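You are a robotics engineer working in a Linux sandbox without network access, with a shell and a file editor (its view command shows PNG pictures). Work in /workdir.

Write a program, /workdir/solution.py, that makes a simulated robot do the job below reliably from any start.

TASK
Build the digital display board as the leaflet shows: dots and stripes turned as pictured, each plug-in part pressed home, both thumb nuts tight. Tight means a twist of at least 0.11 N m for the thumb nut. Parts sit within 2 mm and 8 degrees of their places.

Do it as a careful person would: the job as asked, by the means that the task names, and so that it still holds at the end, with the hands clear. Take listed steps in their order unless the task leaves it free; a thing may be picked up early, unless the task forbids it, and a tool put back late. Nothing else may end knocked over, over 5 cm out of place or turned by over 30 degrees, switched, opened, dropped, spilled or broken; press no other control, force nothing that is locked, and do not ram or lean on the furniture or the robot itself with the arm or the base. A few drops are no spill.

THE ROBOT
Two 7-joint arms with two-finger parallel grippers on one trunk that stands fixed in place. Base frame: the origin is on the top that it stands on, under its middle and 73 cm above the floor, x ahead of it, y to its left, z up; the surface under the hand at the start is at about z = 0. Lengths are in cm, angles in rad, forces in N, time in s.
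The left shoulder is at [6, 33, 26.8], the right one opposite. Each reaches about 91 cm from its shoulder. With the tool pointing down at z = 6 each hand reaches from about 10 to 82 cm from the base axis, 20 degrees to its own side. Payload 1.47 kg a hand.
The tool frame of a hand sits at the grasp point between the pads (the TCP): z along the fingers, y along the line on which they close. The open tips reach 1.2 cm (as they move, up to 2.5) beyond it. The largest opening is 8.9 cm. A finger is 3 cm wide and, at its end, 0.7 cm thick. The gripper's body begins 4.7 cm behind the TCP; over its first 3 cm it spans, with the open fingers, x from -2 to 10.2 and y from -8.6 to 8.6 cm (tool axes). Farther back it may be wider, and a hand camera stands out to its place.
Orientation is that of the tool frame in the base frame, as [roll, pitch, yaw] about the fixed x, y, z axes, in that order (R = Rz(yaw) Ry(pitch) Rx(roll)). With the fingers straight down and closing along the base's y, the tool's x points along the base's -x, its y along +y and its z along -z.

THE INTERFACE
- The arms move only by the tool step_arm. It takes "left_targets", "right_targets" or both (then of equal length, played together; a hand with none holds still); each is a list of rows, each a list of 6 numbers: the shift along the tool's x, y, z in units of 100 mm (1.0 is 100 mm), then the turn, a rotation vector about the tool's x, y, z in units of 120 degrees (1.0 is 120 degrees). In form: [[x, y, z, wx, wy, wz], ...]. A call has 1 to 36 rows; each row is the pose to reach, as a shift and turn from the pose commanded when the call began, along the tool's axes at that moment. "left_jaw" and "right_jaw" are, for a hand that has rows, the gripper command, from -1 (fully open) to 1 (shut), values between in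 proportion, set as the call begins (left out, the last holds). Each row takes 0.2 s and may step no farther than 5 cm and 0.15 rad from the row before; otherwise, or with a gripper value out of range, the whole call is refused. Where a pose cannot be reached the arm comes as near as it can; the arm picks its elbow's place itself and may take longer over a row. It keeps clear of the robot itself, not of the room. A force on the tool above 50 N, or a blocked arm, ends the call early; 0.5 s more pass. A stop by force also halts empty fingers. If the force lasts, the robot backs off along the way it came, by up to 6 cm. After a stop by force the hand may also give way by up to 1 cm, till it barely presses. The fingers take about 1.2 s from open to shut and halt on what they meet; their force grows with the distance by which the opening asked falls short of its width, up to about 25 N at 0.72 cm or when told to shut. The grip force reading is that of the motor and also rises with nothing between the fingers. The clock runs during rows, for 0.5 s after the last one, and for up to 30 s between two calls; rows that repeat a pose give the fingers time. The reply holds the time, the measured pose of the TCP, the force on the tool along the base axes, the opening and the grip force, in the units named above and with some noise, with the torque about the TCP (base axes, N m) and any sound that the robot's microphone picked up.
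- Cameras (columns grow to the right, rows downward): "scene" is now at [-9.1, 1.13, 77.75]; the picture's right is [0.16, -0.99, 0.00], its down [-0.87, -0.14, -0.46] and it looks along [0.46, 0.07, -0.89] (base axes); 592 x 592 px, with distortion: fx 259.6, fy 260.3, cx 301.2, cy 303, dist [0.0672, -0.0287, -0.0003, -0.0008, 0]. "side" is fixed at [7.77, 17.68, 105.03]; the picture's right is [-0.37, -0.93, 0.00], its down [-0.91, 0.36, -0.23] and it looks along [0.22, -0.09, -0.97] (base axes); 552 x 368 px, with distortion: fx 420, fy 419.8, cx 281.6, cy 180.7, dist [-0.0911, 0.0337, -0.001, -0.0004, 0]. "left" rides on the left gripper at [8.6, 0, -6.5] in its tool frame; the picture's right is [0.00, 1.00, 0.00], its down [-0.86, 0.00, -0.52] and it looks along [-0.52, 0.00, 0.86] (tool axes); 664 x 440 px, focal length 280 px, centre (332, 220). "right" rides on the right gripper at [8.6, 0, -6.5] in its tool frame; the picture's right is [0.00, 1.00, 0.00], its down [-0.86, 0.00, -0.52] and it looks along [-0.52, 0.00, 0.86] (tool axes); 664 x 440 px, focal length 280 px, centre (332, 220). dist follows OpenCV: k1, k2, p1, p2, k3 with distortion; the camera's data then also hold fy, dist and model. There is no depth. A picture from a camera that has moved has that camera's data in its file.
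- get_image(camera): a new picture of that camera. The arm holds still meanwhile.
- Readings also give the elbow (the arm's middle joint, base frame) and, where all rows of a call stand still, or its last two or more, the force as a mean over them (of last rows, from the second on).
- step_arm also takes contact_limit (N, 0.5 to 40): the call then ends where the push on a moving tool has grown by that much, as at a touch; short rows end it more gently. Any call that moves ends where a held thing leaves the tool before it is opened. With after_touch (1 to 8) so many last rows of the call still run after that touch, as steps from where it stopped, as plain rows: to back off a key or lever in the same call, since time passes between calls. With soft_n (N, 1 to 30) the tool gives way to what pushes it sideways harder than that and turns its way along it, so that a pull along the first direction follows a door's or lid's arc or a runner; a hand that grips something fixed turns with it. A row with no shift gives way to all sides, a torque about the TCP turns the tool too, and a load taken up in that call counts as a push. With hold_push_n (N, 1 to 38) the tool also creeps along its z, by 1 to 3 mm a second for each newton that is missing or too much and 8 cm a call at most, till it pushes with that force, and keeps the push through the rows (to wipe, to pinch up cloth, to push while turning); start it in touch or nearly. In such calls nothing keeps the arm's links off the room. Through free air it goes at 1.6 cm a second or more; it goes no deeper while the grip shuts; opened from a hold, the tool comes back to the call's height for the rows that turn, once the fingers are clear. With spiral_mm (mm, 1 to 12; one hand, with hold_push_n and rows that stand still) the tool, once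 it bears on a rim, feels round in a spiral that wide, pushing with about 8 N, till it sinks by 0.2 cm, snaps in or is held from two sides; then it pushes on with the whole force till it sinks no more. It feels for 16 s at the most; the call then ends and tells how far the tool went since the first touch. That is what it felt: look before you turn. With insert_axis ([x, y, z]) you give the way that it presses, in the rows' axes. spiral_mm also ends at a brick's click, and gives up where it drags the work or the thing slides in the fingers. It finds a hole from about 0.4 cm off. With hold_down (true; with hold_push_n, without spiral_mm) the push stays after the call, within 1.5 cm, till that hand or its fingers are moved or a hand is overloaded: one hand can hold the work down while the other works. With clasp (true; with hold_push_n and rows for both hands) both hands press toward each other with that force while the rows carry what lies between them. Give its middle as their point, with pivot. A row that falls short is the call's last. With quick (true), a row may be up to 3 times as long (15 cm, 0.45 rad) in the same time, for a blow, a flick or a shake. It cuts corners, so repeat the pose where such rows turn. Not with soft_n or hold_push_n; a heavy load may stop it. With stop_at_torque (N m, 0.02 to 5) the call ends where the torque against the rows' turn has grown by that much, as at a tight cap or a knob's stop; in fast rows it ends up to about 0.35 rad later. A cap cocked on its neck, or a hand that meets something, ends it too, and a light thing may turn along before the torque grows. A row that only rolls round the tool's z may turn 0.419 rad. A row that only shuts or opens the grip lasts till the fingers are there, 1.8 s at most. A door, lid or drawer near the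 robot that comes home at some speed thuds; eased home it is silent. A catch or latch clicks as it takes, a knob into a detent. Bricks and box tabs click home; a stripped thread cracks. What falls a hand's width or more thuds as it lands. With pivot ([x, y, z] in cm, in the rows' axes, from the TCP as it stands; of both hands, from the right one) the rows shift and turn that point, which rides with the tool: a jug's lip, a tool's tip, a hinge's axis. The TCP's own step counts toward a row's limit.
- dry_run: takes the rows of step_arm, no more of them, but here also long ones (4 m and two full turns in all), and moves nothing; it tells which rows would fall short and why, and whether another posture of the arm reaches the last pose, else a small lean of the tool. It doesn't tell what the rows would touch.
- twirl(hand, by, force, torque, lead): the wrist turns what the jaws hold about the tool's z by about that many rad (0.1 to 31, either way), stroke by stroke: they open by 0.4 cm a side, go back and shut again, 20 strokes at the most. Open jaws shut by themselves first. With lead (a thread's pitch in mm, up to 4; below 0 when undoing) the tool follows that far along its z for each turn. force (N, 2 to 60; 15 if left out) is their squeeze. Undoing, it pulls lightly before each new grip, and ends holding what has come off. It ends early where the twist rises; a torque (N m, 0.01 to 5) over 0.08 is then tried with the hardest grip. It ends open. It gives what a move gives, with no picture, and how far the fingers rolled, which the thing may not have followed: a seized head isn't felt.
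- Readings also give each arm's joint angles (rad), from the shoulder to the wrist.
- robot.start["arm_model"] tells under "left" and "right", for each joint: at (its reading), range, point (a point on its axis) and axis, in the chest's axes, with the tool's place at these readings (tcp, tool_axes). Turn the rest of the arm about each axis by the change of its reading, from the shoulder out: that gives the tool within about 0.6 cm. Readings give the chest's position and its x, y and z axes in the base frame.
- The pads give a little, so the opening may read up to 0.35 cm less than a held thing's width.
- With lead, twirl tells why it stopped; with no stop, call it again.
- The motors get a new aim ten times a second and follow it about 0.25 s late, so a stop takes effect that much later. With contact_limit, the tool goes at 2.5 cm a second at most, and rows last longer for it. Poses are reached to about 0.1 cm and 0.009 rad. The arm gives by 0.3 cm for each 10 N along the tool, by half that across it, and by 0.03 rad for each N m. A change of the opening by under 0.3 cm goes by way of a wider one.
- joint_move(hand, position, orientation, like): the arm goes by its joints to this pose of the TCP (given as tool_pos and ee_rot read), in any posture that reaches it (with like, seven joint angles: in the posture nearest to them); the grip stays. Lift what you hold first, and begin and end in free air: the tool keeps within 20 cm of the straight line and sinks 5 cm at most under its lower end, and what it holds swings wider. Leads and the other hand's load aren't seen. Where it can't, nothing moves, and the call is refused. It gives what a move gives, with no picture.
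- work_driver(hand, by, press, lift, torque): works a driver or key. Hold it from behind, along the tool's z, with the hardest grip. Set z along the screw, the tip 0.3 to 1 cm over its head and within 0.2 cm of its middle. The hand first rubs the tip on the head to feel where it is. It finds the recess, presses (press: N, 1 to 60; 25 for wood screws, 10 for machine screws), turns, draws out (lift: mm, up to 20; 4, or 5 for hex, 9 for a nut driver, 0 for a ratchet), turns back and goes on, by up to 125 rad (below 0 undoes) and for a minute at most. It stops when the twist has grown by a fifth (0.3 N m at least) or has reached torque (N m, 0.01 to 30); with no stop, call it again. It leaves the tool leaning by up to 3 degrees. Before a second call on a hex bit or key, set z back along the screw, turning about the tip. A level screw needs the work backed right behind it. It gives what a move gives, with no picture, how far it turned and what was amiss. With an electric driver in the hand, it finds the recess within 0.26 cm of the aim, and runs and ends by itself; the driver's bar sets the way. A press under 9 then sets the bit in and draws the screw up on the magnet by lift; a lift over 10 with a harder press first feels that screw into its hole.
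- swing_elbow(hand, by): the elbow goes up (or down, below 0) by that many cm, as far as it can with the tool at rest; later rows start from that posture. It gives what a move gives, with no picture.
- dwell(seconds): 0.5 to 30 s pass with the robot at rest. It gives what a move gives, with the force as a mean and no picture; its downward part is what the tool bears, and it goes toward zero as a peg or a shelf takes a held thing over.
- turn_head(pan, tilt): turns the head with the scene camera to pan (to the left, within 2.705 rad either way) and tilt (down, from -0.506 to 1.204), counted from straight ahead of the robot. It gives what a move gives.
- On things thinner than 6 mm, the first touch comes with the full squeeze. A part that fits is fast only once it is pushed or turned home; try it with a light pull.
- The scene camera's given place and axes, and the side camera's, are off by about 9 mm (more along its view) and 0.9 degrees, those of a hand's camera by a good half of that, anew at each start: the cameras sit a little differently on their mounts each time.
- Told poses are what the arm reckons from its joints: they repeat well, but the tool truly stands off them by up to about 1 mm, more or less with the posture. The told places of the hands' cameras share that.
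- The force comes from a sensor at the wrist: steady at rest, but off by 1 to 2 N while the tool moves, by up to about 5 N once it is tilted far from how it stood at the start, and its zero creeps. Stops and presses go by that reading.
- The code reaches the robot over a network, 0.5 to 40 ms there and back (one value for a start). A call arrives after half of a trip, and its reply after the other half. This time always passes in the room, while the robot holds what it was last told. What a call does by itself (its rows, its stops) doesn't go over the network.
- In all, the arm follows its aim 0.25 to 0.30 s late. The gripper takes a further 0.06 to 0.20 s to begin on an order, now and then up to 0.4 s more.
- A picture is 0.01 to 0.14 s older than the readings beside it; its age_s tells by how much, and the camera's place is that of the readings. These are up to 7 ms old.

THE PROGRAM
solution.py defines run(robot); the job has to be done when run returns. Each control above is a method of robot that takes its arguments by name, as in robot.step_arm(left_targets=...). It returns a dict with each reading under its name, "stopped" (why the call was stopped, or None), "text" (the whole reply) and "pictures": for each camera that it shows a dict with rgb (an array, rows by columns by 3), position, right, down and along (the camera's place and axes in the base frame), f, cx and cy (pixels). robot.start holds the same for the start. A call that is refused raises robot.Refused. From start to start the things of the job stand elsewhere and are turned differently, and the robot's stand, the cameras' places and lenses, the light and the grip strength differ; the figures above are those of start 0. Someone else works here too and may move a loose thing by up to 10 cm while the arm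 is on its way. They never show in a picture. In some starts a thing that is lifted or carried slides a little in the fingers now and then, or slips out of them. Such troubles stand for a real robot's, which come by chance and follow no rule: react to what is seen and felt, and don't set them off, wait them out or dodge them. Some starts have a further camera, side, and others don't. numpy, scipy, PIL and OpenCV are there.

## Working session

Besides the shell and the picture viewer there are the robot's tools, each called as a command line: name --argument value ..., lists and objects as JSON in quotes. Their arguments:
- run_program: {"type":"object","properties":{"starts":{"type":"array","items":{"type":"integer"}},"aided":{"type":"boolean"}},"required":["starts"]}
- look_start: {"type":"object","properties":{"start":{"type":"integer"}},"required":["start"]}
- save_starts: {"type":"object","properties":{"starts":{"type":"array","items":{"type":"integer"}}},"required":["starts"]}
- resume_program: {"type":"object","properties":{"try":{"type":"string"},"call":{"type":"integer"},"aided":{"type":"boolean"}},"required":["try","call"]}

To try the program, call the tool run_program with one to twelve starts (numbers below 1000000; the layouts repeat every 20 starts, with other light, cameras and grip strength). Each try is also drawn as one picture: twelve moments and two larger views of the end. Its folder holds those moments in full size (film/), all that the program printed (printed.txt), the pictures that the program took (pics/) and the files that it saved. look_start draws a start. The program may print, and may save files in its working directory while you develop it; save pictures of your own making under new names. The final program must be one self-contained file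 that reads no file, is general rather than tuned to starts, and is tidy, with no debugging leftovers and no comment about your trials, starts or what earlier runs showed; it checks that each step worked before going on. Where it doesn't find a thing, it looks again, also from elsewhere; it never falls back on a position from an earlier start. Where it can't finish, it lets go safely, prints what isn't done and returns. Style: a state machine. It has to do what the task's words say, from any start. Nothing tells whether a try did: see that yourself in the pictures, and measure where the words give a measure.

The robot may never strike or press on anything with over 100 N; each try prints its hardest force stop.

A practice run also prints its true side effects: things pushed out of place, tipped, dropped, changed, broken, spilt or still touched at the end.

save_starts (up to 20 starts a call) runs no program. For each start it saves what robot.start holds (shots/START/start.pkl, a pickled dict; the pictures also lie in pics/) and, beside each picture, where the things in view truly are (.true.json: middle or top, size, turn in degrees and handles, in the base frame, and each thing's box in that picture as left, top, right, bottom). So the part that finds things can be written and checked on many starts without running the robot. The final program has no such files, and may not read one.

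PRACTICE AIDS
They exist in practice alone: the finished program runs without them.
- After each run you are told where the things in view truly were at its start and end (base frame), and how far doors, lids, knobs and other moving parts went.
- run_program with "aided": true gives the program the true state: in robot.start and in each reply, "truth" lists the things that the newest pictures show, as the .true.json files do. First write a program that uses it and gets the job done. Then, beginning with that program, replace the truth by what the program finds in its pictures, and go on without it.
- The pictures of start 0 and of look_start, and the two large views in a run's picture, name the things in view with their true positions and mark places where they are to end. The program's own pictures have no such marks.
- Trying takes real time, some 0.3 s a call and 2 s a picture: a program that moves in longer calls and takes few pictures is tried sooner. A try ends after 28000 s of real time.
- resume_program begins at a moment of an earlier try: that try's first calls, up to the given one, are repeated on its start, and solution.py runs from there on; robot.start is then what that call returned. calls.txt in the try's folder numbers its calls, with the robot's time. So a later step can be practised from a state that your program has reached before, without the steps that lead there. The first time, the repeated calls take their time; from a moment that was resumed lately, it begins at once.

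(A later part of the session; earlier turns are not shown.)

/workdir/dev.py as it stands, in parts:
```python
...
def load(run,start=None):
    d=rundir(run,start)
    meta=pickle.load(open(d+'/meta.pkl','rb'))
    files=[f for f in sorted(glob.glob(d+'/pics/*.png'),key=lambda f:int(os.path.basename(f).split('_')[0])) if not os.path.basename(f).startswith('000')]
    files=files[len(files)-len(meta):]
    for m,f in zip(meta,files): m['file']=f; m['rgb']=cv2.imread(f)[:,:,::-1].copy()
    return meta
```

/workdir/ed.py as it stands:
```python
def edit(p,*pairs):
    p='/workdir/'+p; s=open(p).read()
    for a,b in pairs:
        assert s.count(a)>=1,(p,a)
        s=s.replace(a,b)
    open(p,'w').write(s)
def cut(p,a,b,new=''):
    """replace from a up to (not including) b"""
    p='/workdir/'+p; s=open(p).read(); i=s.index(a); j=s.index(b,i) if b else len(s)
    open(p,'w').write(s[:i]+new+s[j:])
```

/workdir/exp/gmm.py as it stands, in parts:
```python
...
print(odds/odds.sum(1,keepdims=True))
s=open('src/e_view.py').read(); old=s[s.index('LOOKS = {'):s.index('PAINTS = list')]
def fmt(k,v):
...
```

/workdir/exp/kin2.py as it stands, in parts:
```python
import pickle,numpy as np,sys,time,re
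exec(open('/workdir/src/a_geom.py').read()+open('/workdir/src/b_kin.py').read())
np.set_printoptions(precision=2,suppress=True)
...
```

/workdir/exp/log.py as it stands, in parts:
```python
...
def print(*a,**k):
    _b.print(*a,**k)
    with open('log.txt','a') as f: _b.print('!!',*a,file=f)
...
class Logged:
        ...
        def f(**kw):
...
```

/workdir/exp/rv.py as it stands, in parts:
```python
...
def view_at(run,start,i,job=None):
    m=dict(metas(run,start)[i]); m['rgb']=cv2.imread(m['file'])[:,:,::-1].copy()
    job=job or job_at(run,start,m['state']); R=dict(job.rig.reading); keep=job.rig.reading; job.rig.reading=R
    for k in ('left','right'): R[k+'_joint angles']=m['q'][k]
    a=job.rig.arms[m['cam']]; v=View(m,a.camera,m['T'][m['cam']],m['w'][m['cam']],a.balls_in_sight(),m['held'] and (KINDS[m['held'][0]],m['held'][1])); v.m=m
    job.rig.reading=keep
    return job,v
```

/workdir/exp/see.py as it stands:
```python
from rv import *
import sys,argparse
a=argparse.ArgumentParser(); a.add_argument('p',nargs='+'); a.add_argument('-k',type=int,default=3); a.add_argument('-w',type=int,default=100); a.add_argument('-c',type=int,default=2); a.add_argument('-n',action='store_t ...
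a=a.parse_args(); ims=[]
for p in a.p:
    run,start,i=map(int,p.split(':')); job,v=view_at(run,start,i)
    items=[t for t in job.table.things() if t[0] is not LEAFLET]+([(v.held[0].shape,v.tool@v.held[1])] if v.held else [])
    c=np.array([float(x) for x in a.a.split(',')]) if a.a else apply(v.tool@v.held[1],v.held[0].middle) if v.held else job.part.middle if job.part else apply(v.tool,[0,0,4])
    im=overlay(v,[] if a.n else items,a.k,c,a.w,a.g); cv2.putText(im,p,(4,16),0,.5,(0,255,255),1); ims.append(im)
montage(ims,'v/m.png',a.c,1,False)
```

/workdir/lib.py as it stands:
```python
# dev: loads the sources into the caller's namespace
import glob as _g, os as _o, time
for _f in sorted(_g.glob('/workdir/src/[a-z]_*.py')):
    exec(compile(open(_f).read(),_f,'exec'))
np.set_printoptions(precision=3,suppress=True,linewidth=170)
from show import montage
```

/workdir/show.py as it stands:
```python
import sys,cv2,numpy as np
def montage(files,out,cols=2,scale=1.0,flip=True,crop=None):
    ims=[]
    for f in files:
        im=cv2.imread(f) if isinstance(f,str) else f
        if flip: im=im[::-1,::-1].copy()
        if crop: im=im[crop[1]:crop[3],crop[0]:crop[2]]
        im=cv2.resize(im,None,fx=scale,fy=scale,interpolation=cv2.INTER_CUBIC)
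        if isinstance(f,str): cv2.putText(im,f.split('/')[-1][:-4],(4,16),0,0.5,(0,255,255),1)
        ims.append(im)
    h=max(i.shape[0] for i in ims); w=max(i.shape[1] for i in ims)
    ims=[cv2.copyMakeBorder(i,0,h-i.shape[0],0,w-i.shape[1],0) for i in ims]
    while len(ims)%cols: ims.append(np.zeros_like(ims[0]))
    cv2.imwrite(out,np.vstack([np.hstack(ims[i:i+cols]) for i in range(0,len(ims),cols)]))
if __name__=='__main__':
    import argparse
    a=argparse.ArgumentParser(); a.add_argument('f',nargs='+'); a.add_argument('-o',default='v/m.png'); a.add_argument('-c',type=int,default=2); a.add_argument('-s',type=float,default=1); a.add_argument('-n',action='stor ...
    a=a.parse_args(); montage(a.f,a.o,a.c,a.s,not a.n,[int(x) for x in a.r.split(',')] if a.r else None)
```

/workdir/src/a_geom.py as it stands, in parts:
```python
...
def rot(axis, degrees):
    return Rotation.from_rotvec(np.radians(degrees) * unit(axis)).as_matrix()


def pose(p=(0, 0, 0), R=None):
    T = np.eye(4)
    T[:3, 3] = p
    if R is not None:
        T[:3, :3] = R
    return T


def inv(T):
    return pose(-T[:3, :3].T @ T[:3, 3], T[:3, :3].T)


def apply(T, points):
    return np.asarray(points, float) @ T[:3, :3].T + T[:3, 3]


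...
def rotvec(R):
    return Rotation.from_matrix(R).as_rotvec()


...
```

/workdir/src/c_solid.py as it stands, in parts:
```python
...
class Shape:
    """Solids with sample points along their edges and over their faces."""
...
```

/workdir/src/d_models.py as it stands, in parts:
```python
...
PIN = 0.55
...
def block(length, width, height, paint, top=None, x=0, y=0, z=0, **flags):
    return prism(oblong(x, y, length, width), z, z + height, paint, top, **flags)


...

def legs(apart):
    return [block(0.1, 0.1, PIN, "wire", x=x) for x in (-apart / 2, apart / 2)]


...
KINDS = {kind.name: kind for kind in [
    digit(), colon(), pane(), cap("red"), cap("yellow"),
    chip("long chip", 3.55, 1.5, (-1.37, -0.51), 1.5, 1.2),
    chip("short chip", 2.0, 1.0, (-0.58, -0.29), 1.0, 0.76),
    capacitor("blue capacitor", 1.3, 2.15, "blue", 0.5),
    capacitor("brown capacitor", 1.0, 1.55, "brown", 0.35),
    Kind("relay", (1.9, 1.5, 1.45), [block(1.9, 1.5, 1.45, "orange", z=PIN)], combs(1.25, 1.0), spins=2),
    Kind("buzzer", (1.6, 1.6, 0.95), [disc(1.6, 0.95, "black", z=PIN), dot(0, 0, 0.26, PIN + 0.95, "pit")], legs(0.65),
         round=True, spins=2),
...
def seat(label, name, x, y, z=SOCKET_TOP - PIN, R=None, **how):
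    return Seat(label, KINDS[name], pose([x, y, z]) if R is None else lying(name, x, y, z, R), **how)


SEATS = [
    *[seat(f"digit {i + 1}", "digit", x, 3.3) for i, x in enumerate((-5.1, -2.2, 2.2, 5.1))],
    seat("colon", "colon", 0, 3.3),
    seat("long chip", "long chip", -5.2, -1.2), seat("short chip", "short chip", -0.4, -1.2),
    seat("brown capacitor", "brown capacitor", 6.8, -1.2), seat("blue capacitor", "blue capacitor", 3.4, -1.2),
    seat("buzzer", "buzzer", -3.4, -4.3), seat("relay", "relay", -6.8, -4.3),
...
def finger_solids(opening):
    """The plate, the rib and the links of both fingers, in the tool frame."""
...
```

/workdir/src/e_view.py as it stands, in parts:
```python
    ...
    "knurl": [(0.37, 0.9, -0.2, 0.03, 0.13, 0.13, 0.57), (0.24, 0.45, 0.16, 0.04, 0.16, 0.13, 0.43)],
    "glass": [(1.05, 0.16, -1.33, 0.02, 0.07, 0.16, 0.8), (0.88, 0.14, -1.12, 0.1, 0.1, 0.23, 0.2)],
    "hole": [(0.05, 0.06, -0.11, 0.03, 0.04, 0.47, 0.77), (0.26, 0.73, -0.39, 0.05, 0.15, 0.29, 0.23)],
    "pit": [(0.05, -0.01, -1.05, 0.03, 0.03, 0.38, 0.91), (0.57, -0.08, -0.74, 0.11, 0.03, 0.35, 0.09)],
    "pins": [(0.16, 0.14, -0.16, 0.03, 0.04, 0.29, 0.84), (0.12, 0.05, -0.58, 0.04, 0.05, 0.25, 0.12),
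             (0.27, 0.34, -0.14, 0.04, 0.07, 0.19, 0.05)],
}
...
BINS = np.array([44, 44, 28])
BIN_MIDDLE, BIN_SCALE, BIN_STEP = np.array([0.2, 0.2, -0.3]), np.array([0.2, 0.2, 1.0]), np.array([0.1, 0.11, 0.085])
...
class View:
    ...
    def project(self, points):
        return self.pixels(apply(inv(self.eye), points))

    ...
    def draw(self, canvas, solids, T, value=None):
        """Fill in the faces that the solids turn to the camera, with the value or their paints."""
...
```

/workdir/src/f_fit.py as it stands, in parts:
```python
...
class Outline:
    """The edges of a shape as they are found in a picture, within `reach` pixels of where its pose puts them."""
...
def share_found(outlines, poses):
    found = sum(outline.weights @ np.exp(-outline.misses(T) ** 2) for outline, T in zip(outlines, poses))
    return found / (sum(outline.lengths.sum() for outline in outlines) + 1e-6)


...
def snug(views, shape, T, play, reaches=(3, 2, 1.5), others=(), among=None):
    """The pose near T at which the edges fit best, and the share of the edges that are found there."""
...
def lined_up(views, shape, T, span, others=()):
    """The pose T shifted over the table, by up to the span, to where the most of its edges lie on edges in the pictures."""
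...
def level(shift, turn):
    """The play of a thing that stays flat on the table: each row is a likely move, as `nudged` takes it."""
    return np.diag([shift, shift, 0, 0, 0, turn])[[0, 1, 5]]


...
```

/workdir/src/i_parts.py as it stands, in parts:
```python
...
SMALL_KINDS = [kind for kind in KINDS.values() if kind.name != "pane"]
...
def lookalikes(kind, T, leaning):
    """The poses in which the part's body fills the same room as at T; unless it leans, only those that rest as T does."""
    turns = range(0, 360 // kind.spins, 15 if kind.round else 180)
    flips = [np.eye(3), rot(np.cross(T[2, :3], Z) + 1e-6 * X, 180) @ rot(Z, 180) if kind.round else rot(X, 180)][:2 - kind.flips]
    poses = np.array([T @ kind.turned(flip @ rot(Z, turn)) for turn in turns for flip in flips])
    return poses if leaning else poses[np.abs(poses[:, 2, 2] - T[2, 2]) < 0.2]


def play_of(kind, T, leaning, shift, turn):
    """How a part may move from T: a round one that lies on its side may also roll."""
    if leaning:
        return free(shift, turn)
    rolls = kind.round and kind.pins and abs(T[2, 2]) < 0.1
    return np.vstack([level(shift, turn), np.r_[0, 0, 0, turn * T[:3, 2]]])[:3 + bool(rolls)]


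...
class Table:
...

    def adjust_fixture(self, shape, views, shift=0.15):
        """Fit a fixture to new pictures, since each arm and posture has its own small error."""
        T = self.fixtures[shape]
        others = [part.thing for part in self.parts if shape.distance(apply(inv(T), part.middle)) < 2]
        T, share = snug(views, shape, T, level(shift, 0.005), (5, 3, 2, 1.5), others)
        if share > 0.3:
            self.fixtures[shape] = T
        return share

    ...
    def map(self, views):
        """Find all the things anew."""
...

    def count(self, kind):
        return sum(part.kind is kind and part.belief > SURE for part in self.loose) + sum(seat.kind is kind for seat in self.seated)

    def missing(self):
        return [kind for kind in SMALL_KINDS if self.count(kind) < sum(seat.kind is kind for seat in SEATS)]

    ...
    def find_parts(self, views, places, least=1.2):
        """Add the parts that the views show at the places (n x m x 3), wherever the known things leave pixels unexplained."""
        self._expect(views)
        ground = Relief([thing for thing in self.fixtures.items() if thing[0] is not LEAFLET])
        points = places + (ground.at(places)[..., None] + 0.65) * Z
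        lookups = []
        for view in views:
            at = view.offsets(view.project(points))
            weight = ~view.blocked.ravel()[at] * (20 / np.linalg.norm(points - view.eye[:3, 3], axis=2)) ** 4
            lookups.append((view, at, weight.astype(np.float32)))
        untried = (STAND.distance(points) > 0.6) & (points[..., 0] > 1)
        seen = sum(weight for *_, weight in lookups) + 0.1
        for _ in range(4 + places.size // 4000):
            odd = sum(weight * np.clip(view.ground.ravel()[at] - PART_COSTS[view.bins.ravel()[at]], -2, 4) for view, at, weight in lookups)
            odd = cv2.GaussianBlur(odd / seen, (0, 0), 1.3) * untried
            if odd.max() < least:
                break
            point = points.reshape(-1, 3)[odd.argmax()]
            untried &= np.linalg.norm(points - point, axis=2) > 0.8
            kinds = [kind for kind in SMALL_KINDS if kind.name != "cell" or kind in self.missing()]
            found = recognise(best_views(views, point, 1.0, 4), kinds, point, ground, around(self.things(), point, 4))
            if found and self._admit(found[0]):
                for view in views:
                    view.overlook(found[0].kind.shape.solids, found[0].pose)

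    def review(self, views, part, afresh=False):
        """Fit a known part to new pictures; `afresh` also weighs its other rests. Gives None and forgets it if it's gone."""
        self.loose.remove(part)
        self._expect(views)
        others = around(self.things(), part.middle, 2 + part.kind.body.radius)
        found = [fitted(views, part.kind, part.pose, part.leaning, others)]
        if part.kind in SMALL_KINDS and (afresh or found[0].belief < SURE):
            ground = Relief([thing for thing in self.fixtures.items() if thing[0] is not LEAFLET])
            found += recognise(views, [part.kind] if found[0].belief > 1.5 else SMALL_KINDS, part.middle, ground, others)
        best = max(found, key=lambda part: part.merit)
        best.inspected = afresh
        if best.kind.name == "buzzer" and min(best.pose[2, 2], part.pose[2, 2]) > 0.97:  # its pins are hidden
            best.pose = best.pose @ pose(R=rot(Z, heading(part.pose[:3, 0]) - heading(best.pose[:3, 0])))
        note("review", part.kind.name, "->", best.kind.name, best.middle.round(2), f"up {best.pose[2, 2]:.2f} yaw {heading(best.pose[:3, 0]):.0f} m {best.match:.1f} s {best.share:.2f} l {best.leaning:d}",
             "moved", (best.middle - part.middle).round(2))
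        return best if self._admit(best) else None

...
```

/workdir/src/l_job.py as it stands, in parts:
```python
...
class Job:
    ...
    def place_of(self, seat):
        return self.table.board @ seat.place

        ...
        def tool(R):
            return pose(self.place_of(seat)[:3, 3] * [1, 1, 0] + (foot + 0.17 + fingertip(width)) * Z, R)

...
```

```bash
cd /workdir && python3 - <<'E'
from ed import *
edit('src/i_parts.py',
("""    def adjust_fixture(self, shape, views, shift=0.15):""","""    def adjust_fixture(self, shape, views):"""),
("""        T, share = snug(views, shape, T, level(shift, 0.005), (5, 3, 2, 1.5), others)""",
"""        T, share = snug(views, shape, lined_up(views, shape, T, 0.45, others), level(0.08, 0.005), (2, 1.5), others)"""))
E
cat > exp/t_hand.py <<'E'
from rv import *
import sys
S=pickle.load(open('exp/seats.pkl','rb'))
def in_hand(v,kind,T):
    fingers=[(Shape(finger_solids(v.opening)),v.tool)]
    x,y,z=v.tool[:3,:3].T
    play=np.array([np.r_[.15*x,0,0,0],np.r_[.15*z,0,0,0],np.r_[0,0,0,.06*y],np.r_[.03*y,0,0,0],np.r_[0,0,0,.02*x],np.r_[0,0,0,.02*z]])
    every=lambda p:np.ones(len(p),bool)
    s0=share_found([Outline(v,kind.body,T,1.5,fingers,every)],[T])
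    return (*snug([v],kind.body,T,play,(4,3,2,1.5),fingers,every),s0)
for o in S:
    job,v=view_at(o['run'],o['start'],o['pic']); kind,H=v.held; T=v.tool@H
    N,sh,s0=in_hand(v,kind,T); d=inv(v.tool)[:3,:3]@(apply(N,kind.middle)-apply(T,kind.middle)); r=np.degrees(v.tool[:3,:3].T@rotvec(N[:3,:3]@T[:3,:3].T))
    if np.abs(d).max()>.09 or np.abs(r).max()>3 or o['tries']>1 or sh<.4: print(o['run'],o['start'],o['pic'],o['tag'][5:].ljust(15),o['tries'],d.round(2),r.round(0),round(s0,2),round(sh,2))
E
./py exp/t_hand.py
```

```text
23 24 30 digit 1         1 [ 0.1   0.   -0.11] [-0. -1.  0.] 0.76 0.83
23 24 35 digit 2         1 [ 0.17  0.   -0.16] [-0. -0.  0.] 0.67 0.76
23 24 40 digit 3         1 [ 0.15 -0.02 -0.15] [0. 0. 0.] 0.71 0.8
23 24 45 digit 4         1 [ 0.02  0.   -0.12] [-0. -4.  0.] 0.59 0.87
23 24 95 buzzer          7 [-0.02  0.01 -0.05] [-0. -0.  0.] 0.28 0.93
23 24 99 buzzer          7 [ 0.06 -0.01 -0.05] [-0. -4.  0.] 0.42 0.62
23 24 121 buzzer          7 [ 0.09 -0.01 -0.1 ] [ 0. -4. -0.] 0.46 0.78
23 24 125 buzzer          7 [ 0.02  0.   -0.08] [-0. -4.  0.] 0.47 0.71
23 25 23 digit 1         1 [ 0.14 -0.   -0.15] [0. 1. 0.] 0.75 0.81
23 25 28 digit 2         1 [ 0.1  -0.   -0.11] [0. 1. 0.] 0.76 0.79
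23 25 33 digit 3         1 [ 0.22 -0.02 -0.2 ] [0. 1. 0.] 0.66 0.85
23 25 38 digit 4         1 [ 0.09 -0.   -0.05] [ 0.  1. -0.] 0.58 0.77
23 25 43 colon           1 [-0.05 -0.    0.12] [-0.  0.  0.] 0.4 0.83
23 26 23 digit 1         1 [ 0.19  0.   -0.14] [0. 1. 0.] 0.44 0.78
23 26 28 digit 2         1 [ 0.12  0.   -0.13] [-0.  1.  0.] 0.68 0.73
23 26 33 digit 3         1 [ 0.23 -0.02 -0.25] [0. 1. 0.] 0.64 0.81
23 26 38 digit 4         1 [ 0.2  -0.   -0.19] [-0.  2. -0.] 0.62 0.72
23 26 48 long chip       1 [ 0.13  0.04 -0.15] [ 0. -1. -1.] 0.39 0.72
23 26 53 short chip      1 [ 0.02  0.   -0.04] [ 0. -4. -0.] 0.57 0.64
23 26 61 brown capacitor 2 [0.05 0.   0.03] [-0. -2.  0.] 0.41 0.69
23 26 95 brown capacitor 3 [ 0.03 -0.01  0.09] [-0.  1.  0.] 0.21 0.73
23 27 23 digit 1         2 [ 0.11  0.05 -0.13] [ 0. -0.  1.] 0.61 0.85
23 27 32 digit 2         1 [ 0.24  0.05 -0.22] [-0.  0.  1.] 0.48 0.76
23 27 37 digit 3         1 [ 0.13  0.04 -0.16] [-0. -0.  2.] 0.52 0.77
23 27 42 digit 4         1 [ 0.17  0.08 -0.13] [ 0. -0.  1.] 0.28 0.81
23 27 47 colon           5 [-0.    0.03 -0.06] [ 0. -0.  0.] 0.41 0.96
23 27 55 long chip       7 [ 0.07  0.01 -0.1 ] [ 0. -4. -1.] 0.34 0.44
23 27 59 long chip       7 [ 0.15  0.08 -0.1 ] [ 0. -3.  0.] 0.33 0.66
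23 27 63 long chip       7 [ 0.02 -0.   -0.07] [ 0. -2. -0.] 0.37 0.53
23 27 67 long chip       7 [ 0.    0.03 -0.11] [ 0. -2.  0.] 0.33 0.5
23 27 71 long chip       7 [ 0.03  0.08 -0.01] [ 0. -1.  0.] 0.43 0.73
23 27 75 long chip       7 [ 0.02  0.08 -0.05] [ 0. -1.  0.] 0.42 0.73
23 27 79 long chip       7 [ 0.07  0.08 -0.09] [ 1. -2.  0.] 0.38 0.74
23 27 83 long chip       7 [ 0.03  0.08 -0.06] [ 0. -1.  0.] 0.39 0.73
23 27 87 long chip       7 [ 0.07  0.08 -0.05] [ 0. -2.  0.] 0.34 0.72
23 28 23 digit 1         1 [ 0.09  0.01 -0.07] [-0. -0.  0.] 0.69 0.85
23 28 33 digit 3         1 [ 0.16 -0.01 -0.16] [-0.  0.  0.] 0.67 0.82
23 28 38 digit 4         1 [ 0.1   0.   -0.16] [-0. -2.  0.] 0.6 0.76
23 28 48 long chip       1 [ 0.07  0.05 -0.03] [ 0. -3. -1.] 0.35 0.68
23 28 81 blue capacitor  1 [-0.1  -0.    0.01] [-1.  3. -1.] 0.73 0.48
23 28 87 buzzer          7 [ 0.06 -0.   -0.04] [ 0. -0. -0.] 0.76 0.88
23 28 112 cell            1 [-0.1   0.01 -0.07] [-0.  0.  0.] 0.65 0.95
23 28 132 right spacer    1 [-0.08  0.01  0.09] [-0.  1.  0.] 0.86 0.9
23 80 23 digit 1         1 [ 0.12  0.   -0.12] [1. 0. 1.] 0.73 0.81
23 80 28 digit 2         1 [ 0.13  0.   -0.11] [0. 0. 0.] 0.66 0.8
23 80 37 digit 3         1 [ 0.14 -0.   -0.15] [0. 0. 0.] 0.72 0.8
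23 80 71 blue capacitor  1 [-0.12  0.01 -0.06] [-0. -0. -0.] 0.45 0.52
23 80 91 buzzer          6 [-0.03 -0.   -0.09] [-0. -4.  0.] 0.19 0.8
23 80 99 buzzer          0 [ 0.09  0.01 -0.01] [ 0. -4. -0.] 0.33 0.73
19 24 27 digit 1         1 [ 0.12  0.   -0.11] [0. 0. 0.] 0.78 0.84
19 24 32 digit 2         1 [ 0.08  0.   -0.13] [0. 0. 0.] 0.53 0.82
19 24 37 digit 3         1 [ 0.2  -0.02 -0.19] [1. 0. 0.] 0.71 0.83
19 24 42 digit 4         1 [ 0.13  0.   -0.08] [ 0.  5. -0.] 0.53 0.72
19 26 30 digit 1         1 [ 0.22 -0.   -0.15] [-0.  1.  0.] 0.36 0.76
19 26 35 digit 2         1 [ 0.13 -0.   -0.12] [-0.  1. -0.] 0.65 0.75
19 26 40 digit 3         1 [ 0.22 -0.03 -0.25] [0. 1. 0.] 0.59 0.82
19 27 33 digit 3         1 [ 0.08 -0.03 -0.12] [-1. -0.  1.] 0.63 0.81
19 28 35 digit 3         1 [ 0.11 -0.01 -0.12] [-0.  0.  0.] 0.75 0.82
19 28 40 digit 4         1 [ 0.13  0.   -0.18] [-1. -2.  0.] 0.6 0.77
19 28 45 colon           1 [ 0.11  0.   -0.08] [-0.  0.  0.] 0.82 0.88
19 80 23 digit 1         1 [ 0.13 -0.01 -0.13] [-0.  1.  0.] 0.76 0.82
19 80 28 digit 2         1 [ 0.19 -0.01 -0.22] [-0.  0. -0.] 0.59 0.8
19 80 33 digit 3         1 [ 0.15 -0.02 -0.13] [-0.  0.  0.] 0.64 0.81
19 80 38 digit 4         1 [ 0.09 -0.01 -0.09] [0. 1. 0.] 0.72 0.79
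19 80 48 long chip       1 [ 0.02  0.04 -0.02] [ 0. -3. -1.] 0.38 0.73
18 21 23 digit 1         1 [ 0.09 -0.   -0.12] [-0. -1.  0.] 0.63 0.87
18 22 23 digit 1         1 [ 0.09  0.   -0.15] [ 0. -0. -0.] 0.45 0.85
18 22 28 digit 2         1 [ 0.1   0.   -0.11] [0. 1. 0.] 0.73 0.78
18 23 23 digit 1         1 [ 0.2   0.   -0.17] [0. 1. 0.] 0.61 0.72
18 23 28 digit 2         1 [ 0.17  0.   -0.1 ] [-0.  1.  0.] 0.38 0.73
```

```bash
cd /workdir && grep -h shows runs/023_start28/log.txt | tr '\n' ';' | sed 's/  \. shows//g'; ./py exp/see.py 23:28:138 23:28:139 -w 170 -k 2 -a 34,-3,3 -g 0.9
```

```text
 [ 0.01 -0.06  0.  ] m 0.6 s 0.83; [ 0.01 -0.05  0.  ] m 0.2 s 0.77; [ 0.02 -0.01  0.  ] m 1.2 s 0.81; [ 0.04 -0.03  0.  ] m 1.6 s 0.70; [ 0.02 -0.04  0.  ] m 0.5 s 0.85; [ 0.03 -0.06  0.  ] m 0.0 s 0.71; [-0.01 -0.05  0.  ] m -0.2 s 0.73; [ 0.01 -0.05  0.  ] m 1.7 s 0.71; [0.   0.02 0.  ] m 0.9 s 0.50; [ 0.01 -0.03  0.  ] m 1.2 s 0.81; [ 0.07 -0.02  0.  ] m 1.8 s 0.94; [ 0.03 -0.06  0.  ] m 2.1 s 0.80; [ 0.01 -0.03  0.  ] m 1.8 s 0.87; [ 0.01 -0.04  0.  ] m 3.5 s 0.85; [ 0.01 -0.02  0.  ] m 3.1 s 0.89; [-0.   -0.05  0.  ] m 1.4 s 0.83; [0.01 0.01 0.  ] m 0.6 s 0.84; [ 0.11 -0.07  0.  ] m 0.3 s 0.86;
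```

View /workdir/v/m.png

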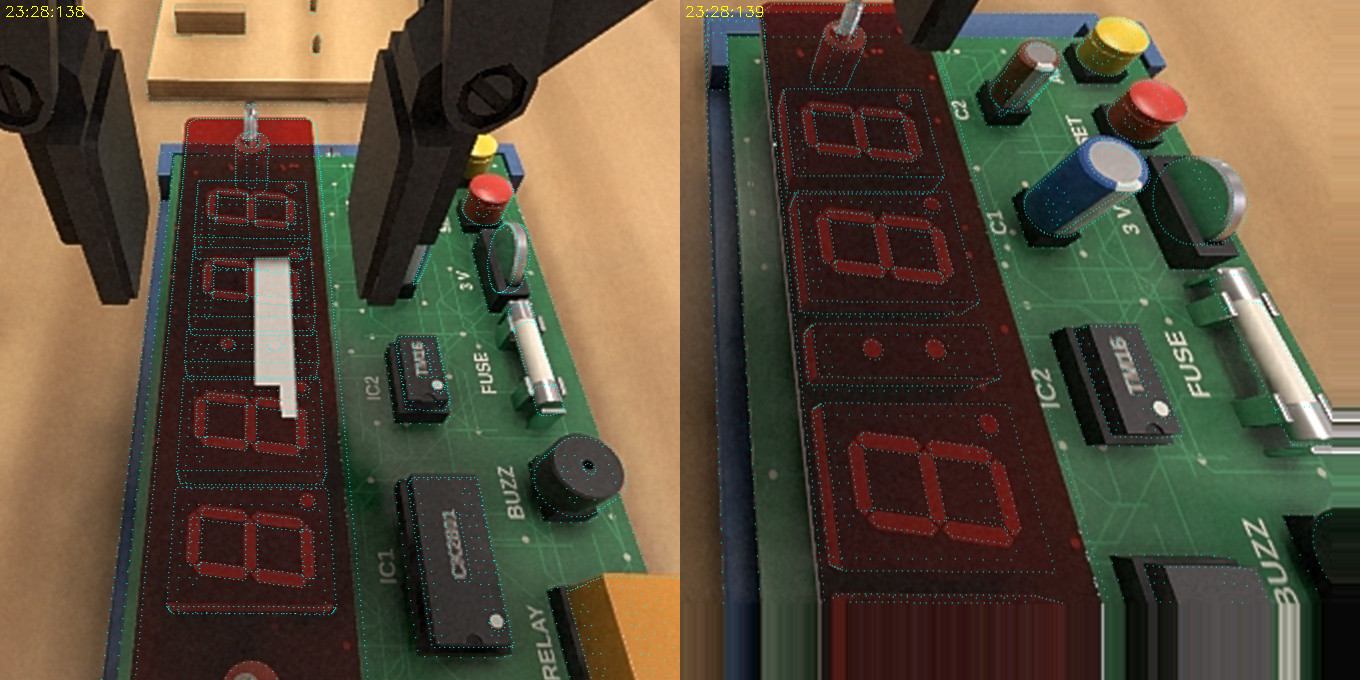

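```bash
cd /workdir && cat > exp/t_col.py <<'E'
from rv import *
def feats(v):
    b=v.colours.astype(int); idx=np.stack([b//(BINS[1]*BINS[2]),b//BINS[2]%BINS[1],b%BINS[2]],-1)
    return BIN_MIDDLE+BIN_SCALE*np.sinh((idx+.5-BINS/2)*BIN_STEP)
def cl(F,k):
    _,l,c=cv2.kmeans(F.astype('f4')*np.float32([3,3,1]),k,None,(3,50,.01),3,cv2.KMEANS_PP_CENTERS); l=l.ravel()
    for i in range(k): print('  ',F[l==i].mean(0).round(2),F[l==i].std(0).round(2),round((l==i).mean(),2))
F=[]
for i in (138,139,140):
    job,v=view_at(23,28,i); m=np.zeros(v.blocked.shape,'u1'); v.draw(m,KINDS['pane'].solids[:1],job.place_of(job.seat),1)
    m=(cv2.erode(m,np.ones((7,7),'u1'))>0)&~v.blocked; F.append(feats(v)[m])
print('glass'); cl(np.vstack(F),4)
F=[]
for i in (63,64,65,66,67):
    job,v=view_at(23,25,i); T=pose([43.02,-33.2,0.75]); u=v.project(np.array([43.02,-33.2,0.75])).astype(int); f=feats(v)[u[1]-45:u[1]+45,u[0]-45:u[0]+45].reshape(-1,3)
    F.append(f[(f[:,0]<.16)&(f[:,2]>-.05)]); print(i,len(F[-1]),F[-1].mean(0))
print('pins'); cl(np.vstack(F),2)
E
./py exp/t_col.py; cat exp/t_parts.py | head -50
```

```text
glass
   [ 0.65  0.04 -1.25] [0.07 0.05 0.22] 0.43
   [ 0.43  0.04 -1.19] [0.09 0.05 0.22] 0.32
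   [ 0.99  0.08 -1.03] [0.07 0.06 0.25] 0.22
   [0.09 0.04 0.01] [0.08 0.07 0.51] 0.03
63 771 [0.056 0.024 0.437]
64 975 [0.04  0.001 0.431]
65 297 [0.079 0.022 0.179]
66 662 [0.065 0.041 0.37 ]
67 939 [0.039 0.001 0.398]
pins
   [ 0.03 -0.    0.59] [0.02 0.02 0.12] 0.56
   [0.08 0.03 0.14] [0.04 0.04 0.12] 0.44
from data import *
import sys
NAME={'digit module':'digit','colon module':'colon','orange relay':'relay','buzzer module':'buzzer','white fuse':'fuse','coin cell':'cell','white spacer':'spacer','red window pane':'pane'}
def short(n): return NAME.get(n) or ('nut' if 'nut' in n else 'red cap' if 'red' in n else 'yellow cap' if 'yellow' in n else n)
FIX={'leaflet':LEAFLET,'board':BOARD,'foam':FOAM,'rack':RACK}
def dump(tb,f): pickle.dump(({n:tb.fixtures[sh] for n,sh in FIX.items() if sh in tb.fixtures},[(p.kind.name,p.pose,p.leaning,p.score,p.match,p.share) for p in tb.loose]),open(f,'wb'))
def undump(f):
    fx,ps=pickle.load(open(f,'rb')); tb=Table(fx['board']); tb.fixtures={FIX[n]:T for n,T in fx.items()}; tb.loose=[Part(KINDS[p[0]],*p[1:]) for p in ps]; return tb
if __name__=='__main__':
  for s in map(int,sys.argv[1:]):
    rig,st,V,B=calibrated(s); t=time.time(); tb=Table(B); tb.find_fixtures(V); tb.find_at_home(V); tb.find_parts(V,plan_round(B[:3,3],30,48)); tb.missing() and tb.find_parts(V,plan_round(B[:3,3],30,48),0.5); P=tb.loose; dump(tb,f'exp/table{s}.pkl')
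    TT=all_truth(V); line=[]; used=set()
    for x in TT:
        c=np.array(x['centre']); d=[np.linalg.norm(apply(p.pose,p.kind.shape.centre)-c) for p in P]; i=int(np.argmin(d)); p=P[i]; n=short(x['name'])
        if d[i]>1.5: line.append(f'MISS {n} {c}'); continue
        used.add(i); tilt=angle_between(p.pose[:3,2],Z); bad=p.kind.name!=n or d[i]>.35
        if n not in('fuse','cell','spacer','nut'):
            bad|=abs(tilt-x['tilt'])>12 or (x['tilt']<60 and n not in('buzzer','red cap','yellow cap') and abs(wrap(heading(p.pose[:3,0])-x['yaw'],360/p.kind.spins))>12)
        if bad: line.append(f"{n}->{p.kind.name} d={d[i]:.1f} t={x['tilt']}/{tilt:.0f} y={x['yaw']}/{heading(p.pose[:3,0]):.0f} m={p.match:.1f} s={p.share:.2f} {p.leaning:d}")
    small=('nut','red cap','yellow cap')
    print(s,round(time.time()-t),'s',f'min b{min(P[i].belief for i in used):.1f}','|',' | '.join(line),' extra:',' | '.join(f'{p.kind.name} {p.middle[0]:.0f},{p.middle[1]:.0f} m{p.match:.1f} s{p.share:.2f}' for i,p in enumerate(P) if i not in used and not (p.kind.name in small and p.belief>1)),[int(sum(p.kind.name==n and p.belief>1 for p in P)) for n in small],flush=True)
```

```bash
cd /workdir && python3 - <<'E'
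from ed import *
edit('src/e_view.py',
('''    "glass": [(1.05, 0.16, -1.33, 0.02, 0.07, 0.16, 0.8), (0.88, 0.14, -1.12, 0.1, 0.1, 0.23, 0.2)],''',
'''    "glass": [(1.05, 0.16, -1.33, 0.02, 0.07, 0.16, 0.5), (0.92, 0.11, -1.1, 0.1, 0.09, 0.24, 0.2),
              (0.56, 0.04, -1.2, 0.13, 0.05, 0.22, 0.3)],'''),
('''    "pins": [(0.16, 0.14, -0.16, 0.03, 0.04, 0.29, 0.84), (0.12, 0.05, -0.58, 0.04, 0.05, 0.25, 0.12),
             (0.27, 0.34, -0.14, 0.04, 0.07, 0.19, 0.05)],''',
'''    "pins": [(0.16, 0.14, -0.16, 0.03, 0.04, 0.29, 0.55), (0.12, 0.05, -0.58, 0.04, 0.05, 0.25, 0.1),
             (0.25, 0.3, -0.05, 0.04, 0.06, 0.19, 0.1), (0.06, 0.02, 0.42, 0.04, 0.04, 0.22, 0.25)],'''))
edit('src/d_models.py',
('''def legs(apart):
    return [block(0.1, 0.1, PIN, "wire", x=x) for x in (-apart / 2, apart / 2)]''',
'''def legs(span, count=2):
    return [block(0.1, 0.1, PIN, "wire", x=x) for x in np.linspace(-span / 2, span / 2, count)]'''),
('legs(0.65),','legs(0.65, 3),'))
edit('src/i_parts.py',
('''    return poses if leaning else poses[np.abs(poses[:, 2, 2] - T[2, 2]) < 0.2]''',
'''    if leaning:
        return poses
    rolls = kind.round and abs(T[2, 2]) < 0.1
    return poses[[rolls or any(other[2, :3] @ (T @ spin)[2, :3] > 0.98 for spin in spins) for other in poses]]'''),
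('''    turns = range(0, 360 // kind.spins, 15 if kind.round else 180)
''','''    turns = range(0, 360 // kind.spins, 15 if kind.round else 180)
    spins = pose(), pose(R=rot(Z, 180))
'''),
('''    def count(self, kind):''','''    def unseated(self):
        """The small kinds of which parts may still lie about."""
        return [kind for kind in SMALL_KINDS if any(seat.kind is kind and seat not in self.seated for seat in SEATS)]

    def count(self, kind):'''),
('''for kind in SMALL_KINDS if kind.name != "cell" or kind in self.missing()]''','''for kind in self.unseated() if kind.name != "cell" or kind in self.missing()]'''),
('''1.5 else SMALL_KINDS, part.middle''','''1.5 else self.unseated(), part.middle'''))
edit('src/a_geom.py',('def pose(p=(0, 0, 0), R=None):','def pose(p=(0, 0, 0), R=None):'))
E
cat > exp/t_rev.py <<'E'
from rv import *
import sys
for a in sys.argv[1:]:
    run,s,*pics=map(int,a.split(':')); job,v=view_at(run,s,pics[0]); V=[v]+[view_at(run,s,i,job)[1] for i in pics[1:]]
    t=time.time(); job.table.review(V,job.part,True); print(round(time.time()-t,1))
E
./py exp/t_rev.py 23:25:63:64 23:25:66:67 23:24:96:97 23:24:118:119 23:24:122:123 23:80:88:89
```

```text
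0.3
0.3
0.2
0.2
0.2
0.2
```

```bash
cd /workdir && echo "import lib; lib.note=note" >> exp/rv.py && ./py exp/t_rev.py 23:25:63:64 23:25:66:67 23:24:96:97 23:24:118:119 23:24:122:123 23:80:88:89; ./py - <<'E'
from lib import *
for k in KINDS.values(): print(k.name,[(r[2,:3].round(2).tolist(),round(f,2)) for r,f in zip(k.rests,k.firmness)])
E
```

```text
  . review long chip -> long chip [ 43.02 -33.23   0.75] up -0.00 yaw 1 m 4.7 s 0.60 l 0 moved [ 0.02  0.27 -0.  ]
0.3
  . review long chip -> long chip [ 43.02 -33.43   0.75] up 0.00 yaw -1 m 4.8 s 0.74 l 0 moved [ 0.   -0.34 -0.03]
0.3
  . review buzzer -> buzzer [36.77 38.55  0.85] up 0.80 yaw -164 m 4.5 s 0.59 l 0 moved [-0.23  0.05 -0.02]
0.2
  . review buzzer -> buzzer [19.01  7.11  0.85] up 0.80 yaw -147 m 5.0 s 0.82 l 0 moved [ 0.01  0.11 -0.01]
0.2
  . review buzzer -> buzzer [18.81 17.57  0.85] up 0.80 yaw -11 m 4.6 s 0.77 l 0 moved [-0.19  0.07  0.  ]
0.2
  . review buzzer -> buzzer [ 20.57 -19.99   0.85] up 0.80 yaw -23 m 4.7 s 0.77 l 0 moved [ 0.07  0.01 -0.03]
0.2
digit [([0.0, 1.0, 0.0], np.float64(0.25)), ([1.0, 0.0, 0.0], np.float64(0.34)), ([-1.0, 0.0, 0.0], np.float64(0.34)), ([0.0, -1.0, 0.0], np.float64(0.25)), ([0.0, 0.0, -1.0], np.float64(2.94)), ([-0.65, 0.0, 0.76], np.float64(0.15)), ([0.65, 0.0, 0.76], np.float64(0.15)), ([0.0, 0.0, 1.0], np.float64(0.62))]
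colon [([0.0, 1.0, 0.0], np.float64(0.25)), ([1.0, 0.0, 0.0], np.float64(0.85)), ([0.0, 0.0, -1.0], np.float64(1.18)), ([0.0, 0.0, 1.0], np.float64(0.23))]
pane [([0.0, 0.0, 1.0], np.float64(16.8)), ([0.0, 0.0, -1.0], np.float64(16.8))]
red cap [([0.0, 1.0, 0.0], np.float64(0.29)), ([0.0, 0.0, 1.0], np.float64(1.38)), ([0.0, 0.0, -1.0], np.float64(1.38))]
yellow cap [([0.0, 1.0, 0.0], np.float64(0.29)), ([0.0, 0.0, 1.0], np.float64(1.38)), ([0.0, 0.0, -1.0], np.float64(1.38))]
long chip [([0.0, 1.0, 0.0], np.float64(0.3)), ([0.0, 0.0, 1.0], np.float64(0.83)), ([0.0, -1.0, 0.0], np.float64(0.3)), ([0.0, 0.0, -1.0], np.float64(3.33))]
short chip [([0.0, 1.0, 0.0], np.float64(0.45)), ([0.0, 0.0, 1.0], np.float64(0.54)), ([1.0, 0.0, 0.0], np.float64(0.22)), ([-1.0, 0.0, 0.0], np.float64(0.22)), ([0.0, -1.0, 0.0], np.float64(0.45)), ([0.0, 0.0, -1.0], np.float64(2.22))]
blue capacitor [([0.0, 0.0, 1.0], np.float64(0.03)), ([0.0, 1.0, 0.0], np.float64(0.67)), ([0.0, 0.0, -1.0], np.float64(0.6))]
brown capacitor [([0.0, 0.0, 1.0], np.float64(0.04)), ([0.0, 1.0, 0.0], np.float64(0.62)), ([0.0, 0.0, -1.0], np.float64(0.64))]
relay [([0.0, 1.0, 0.0], np.float64(0.97)), ([1.0, 0.0, 0.0], np.float64(0.76)), ([0.0, 0.0, -1.0], np.float64(1.03)), ([0.0, 0.0, 1.0], np.float64(0.42))]
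buzzer [([0.0, 1.0, 0.0], np.float64(0.24)), ([0.0, 0.0, 1.0], np.float64(0.05)), ([0.0, 0.59, 0.8], np.float64(0.23)), ([0.0, 0.0, -1.0], np.float64(1.67))]
fuse [([0.0, 1.0, 0.0], np.float64(2.14)), ([0.0, 0.0, 1.0], np.float64(0.19))]
cell [([0.0, 0.0, -1.0], np.float64(6.2))]
spacer [([0.0, 1.0, 0.0], np.float64(0.62)), ([0.0, 0.0, 1.0], np.float64(0.64))]
nut [([0.0, 1.0, 0.0], np.float64(0.16)), ([0.0, 0.0, 1.0], np.float64(2.48))]
```

```bash
cd /workdir && wc -l src/*.py exp/log.py
```

```text
    71 src/a_geom.py
    88 src/b_kin.py
   139 src/c_solid.py
   255 src/d_models.py
   246 src/e_view.py
   185 src/f_fit.py
   315 src/g_arm.py
    73 src/h_scene.py
   340 src/i_parts.py
   291 src/j_grasp.py
    66 src/k_hand.py
   420 src/l_job.py
    86 exp/log.py
  2575 total
```

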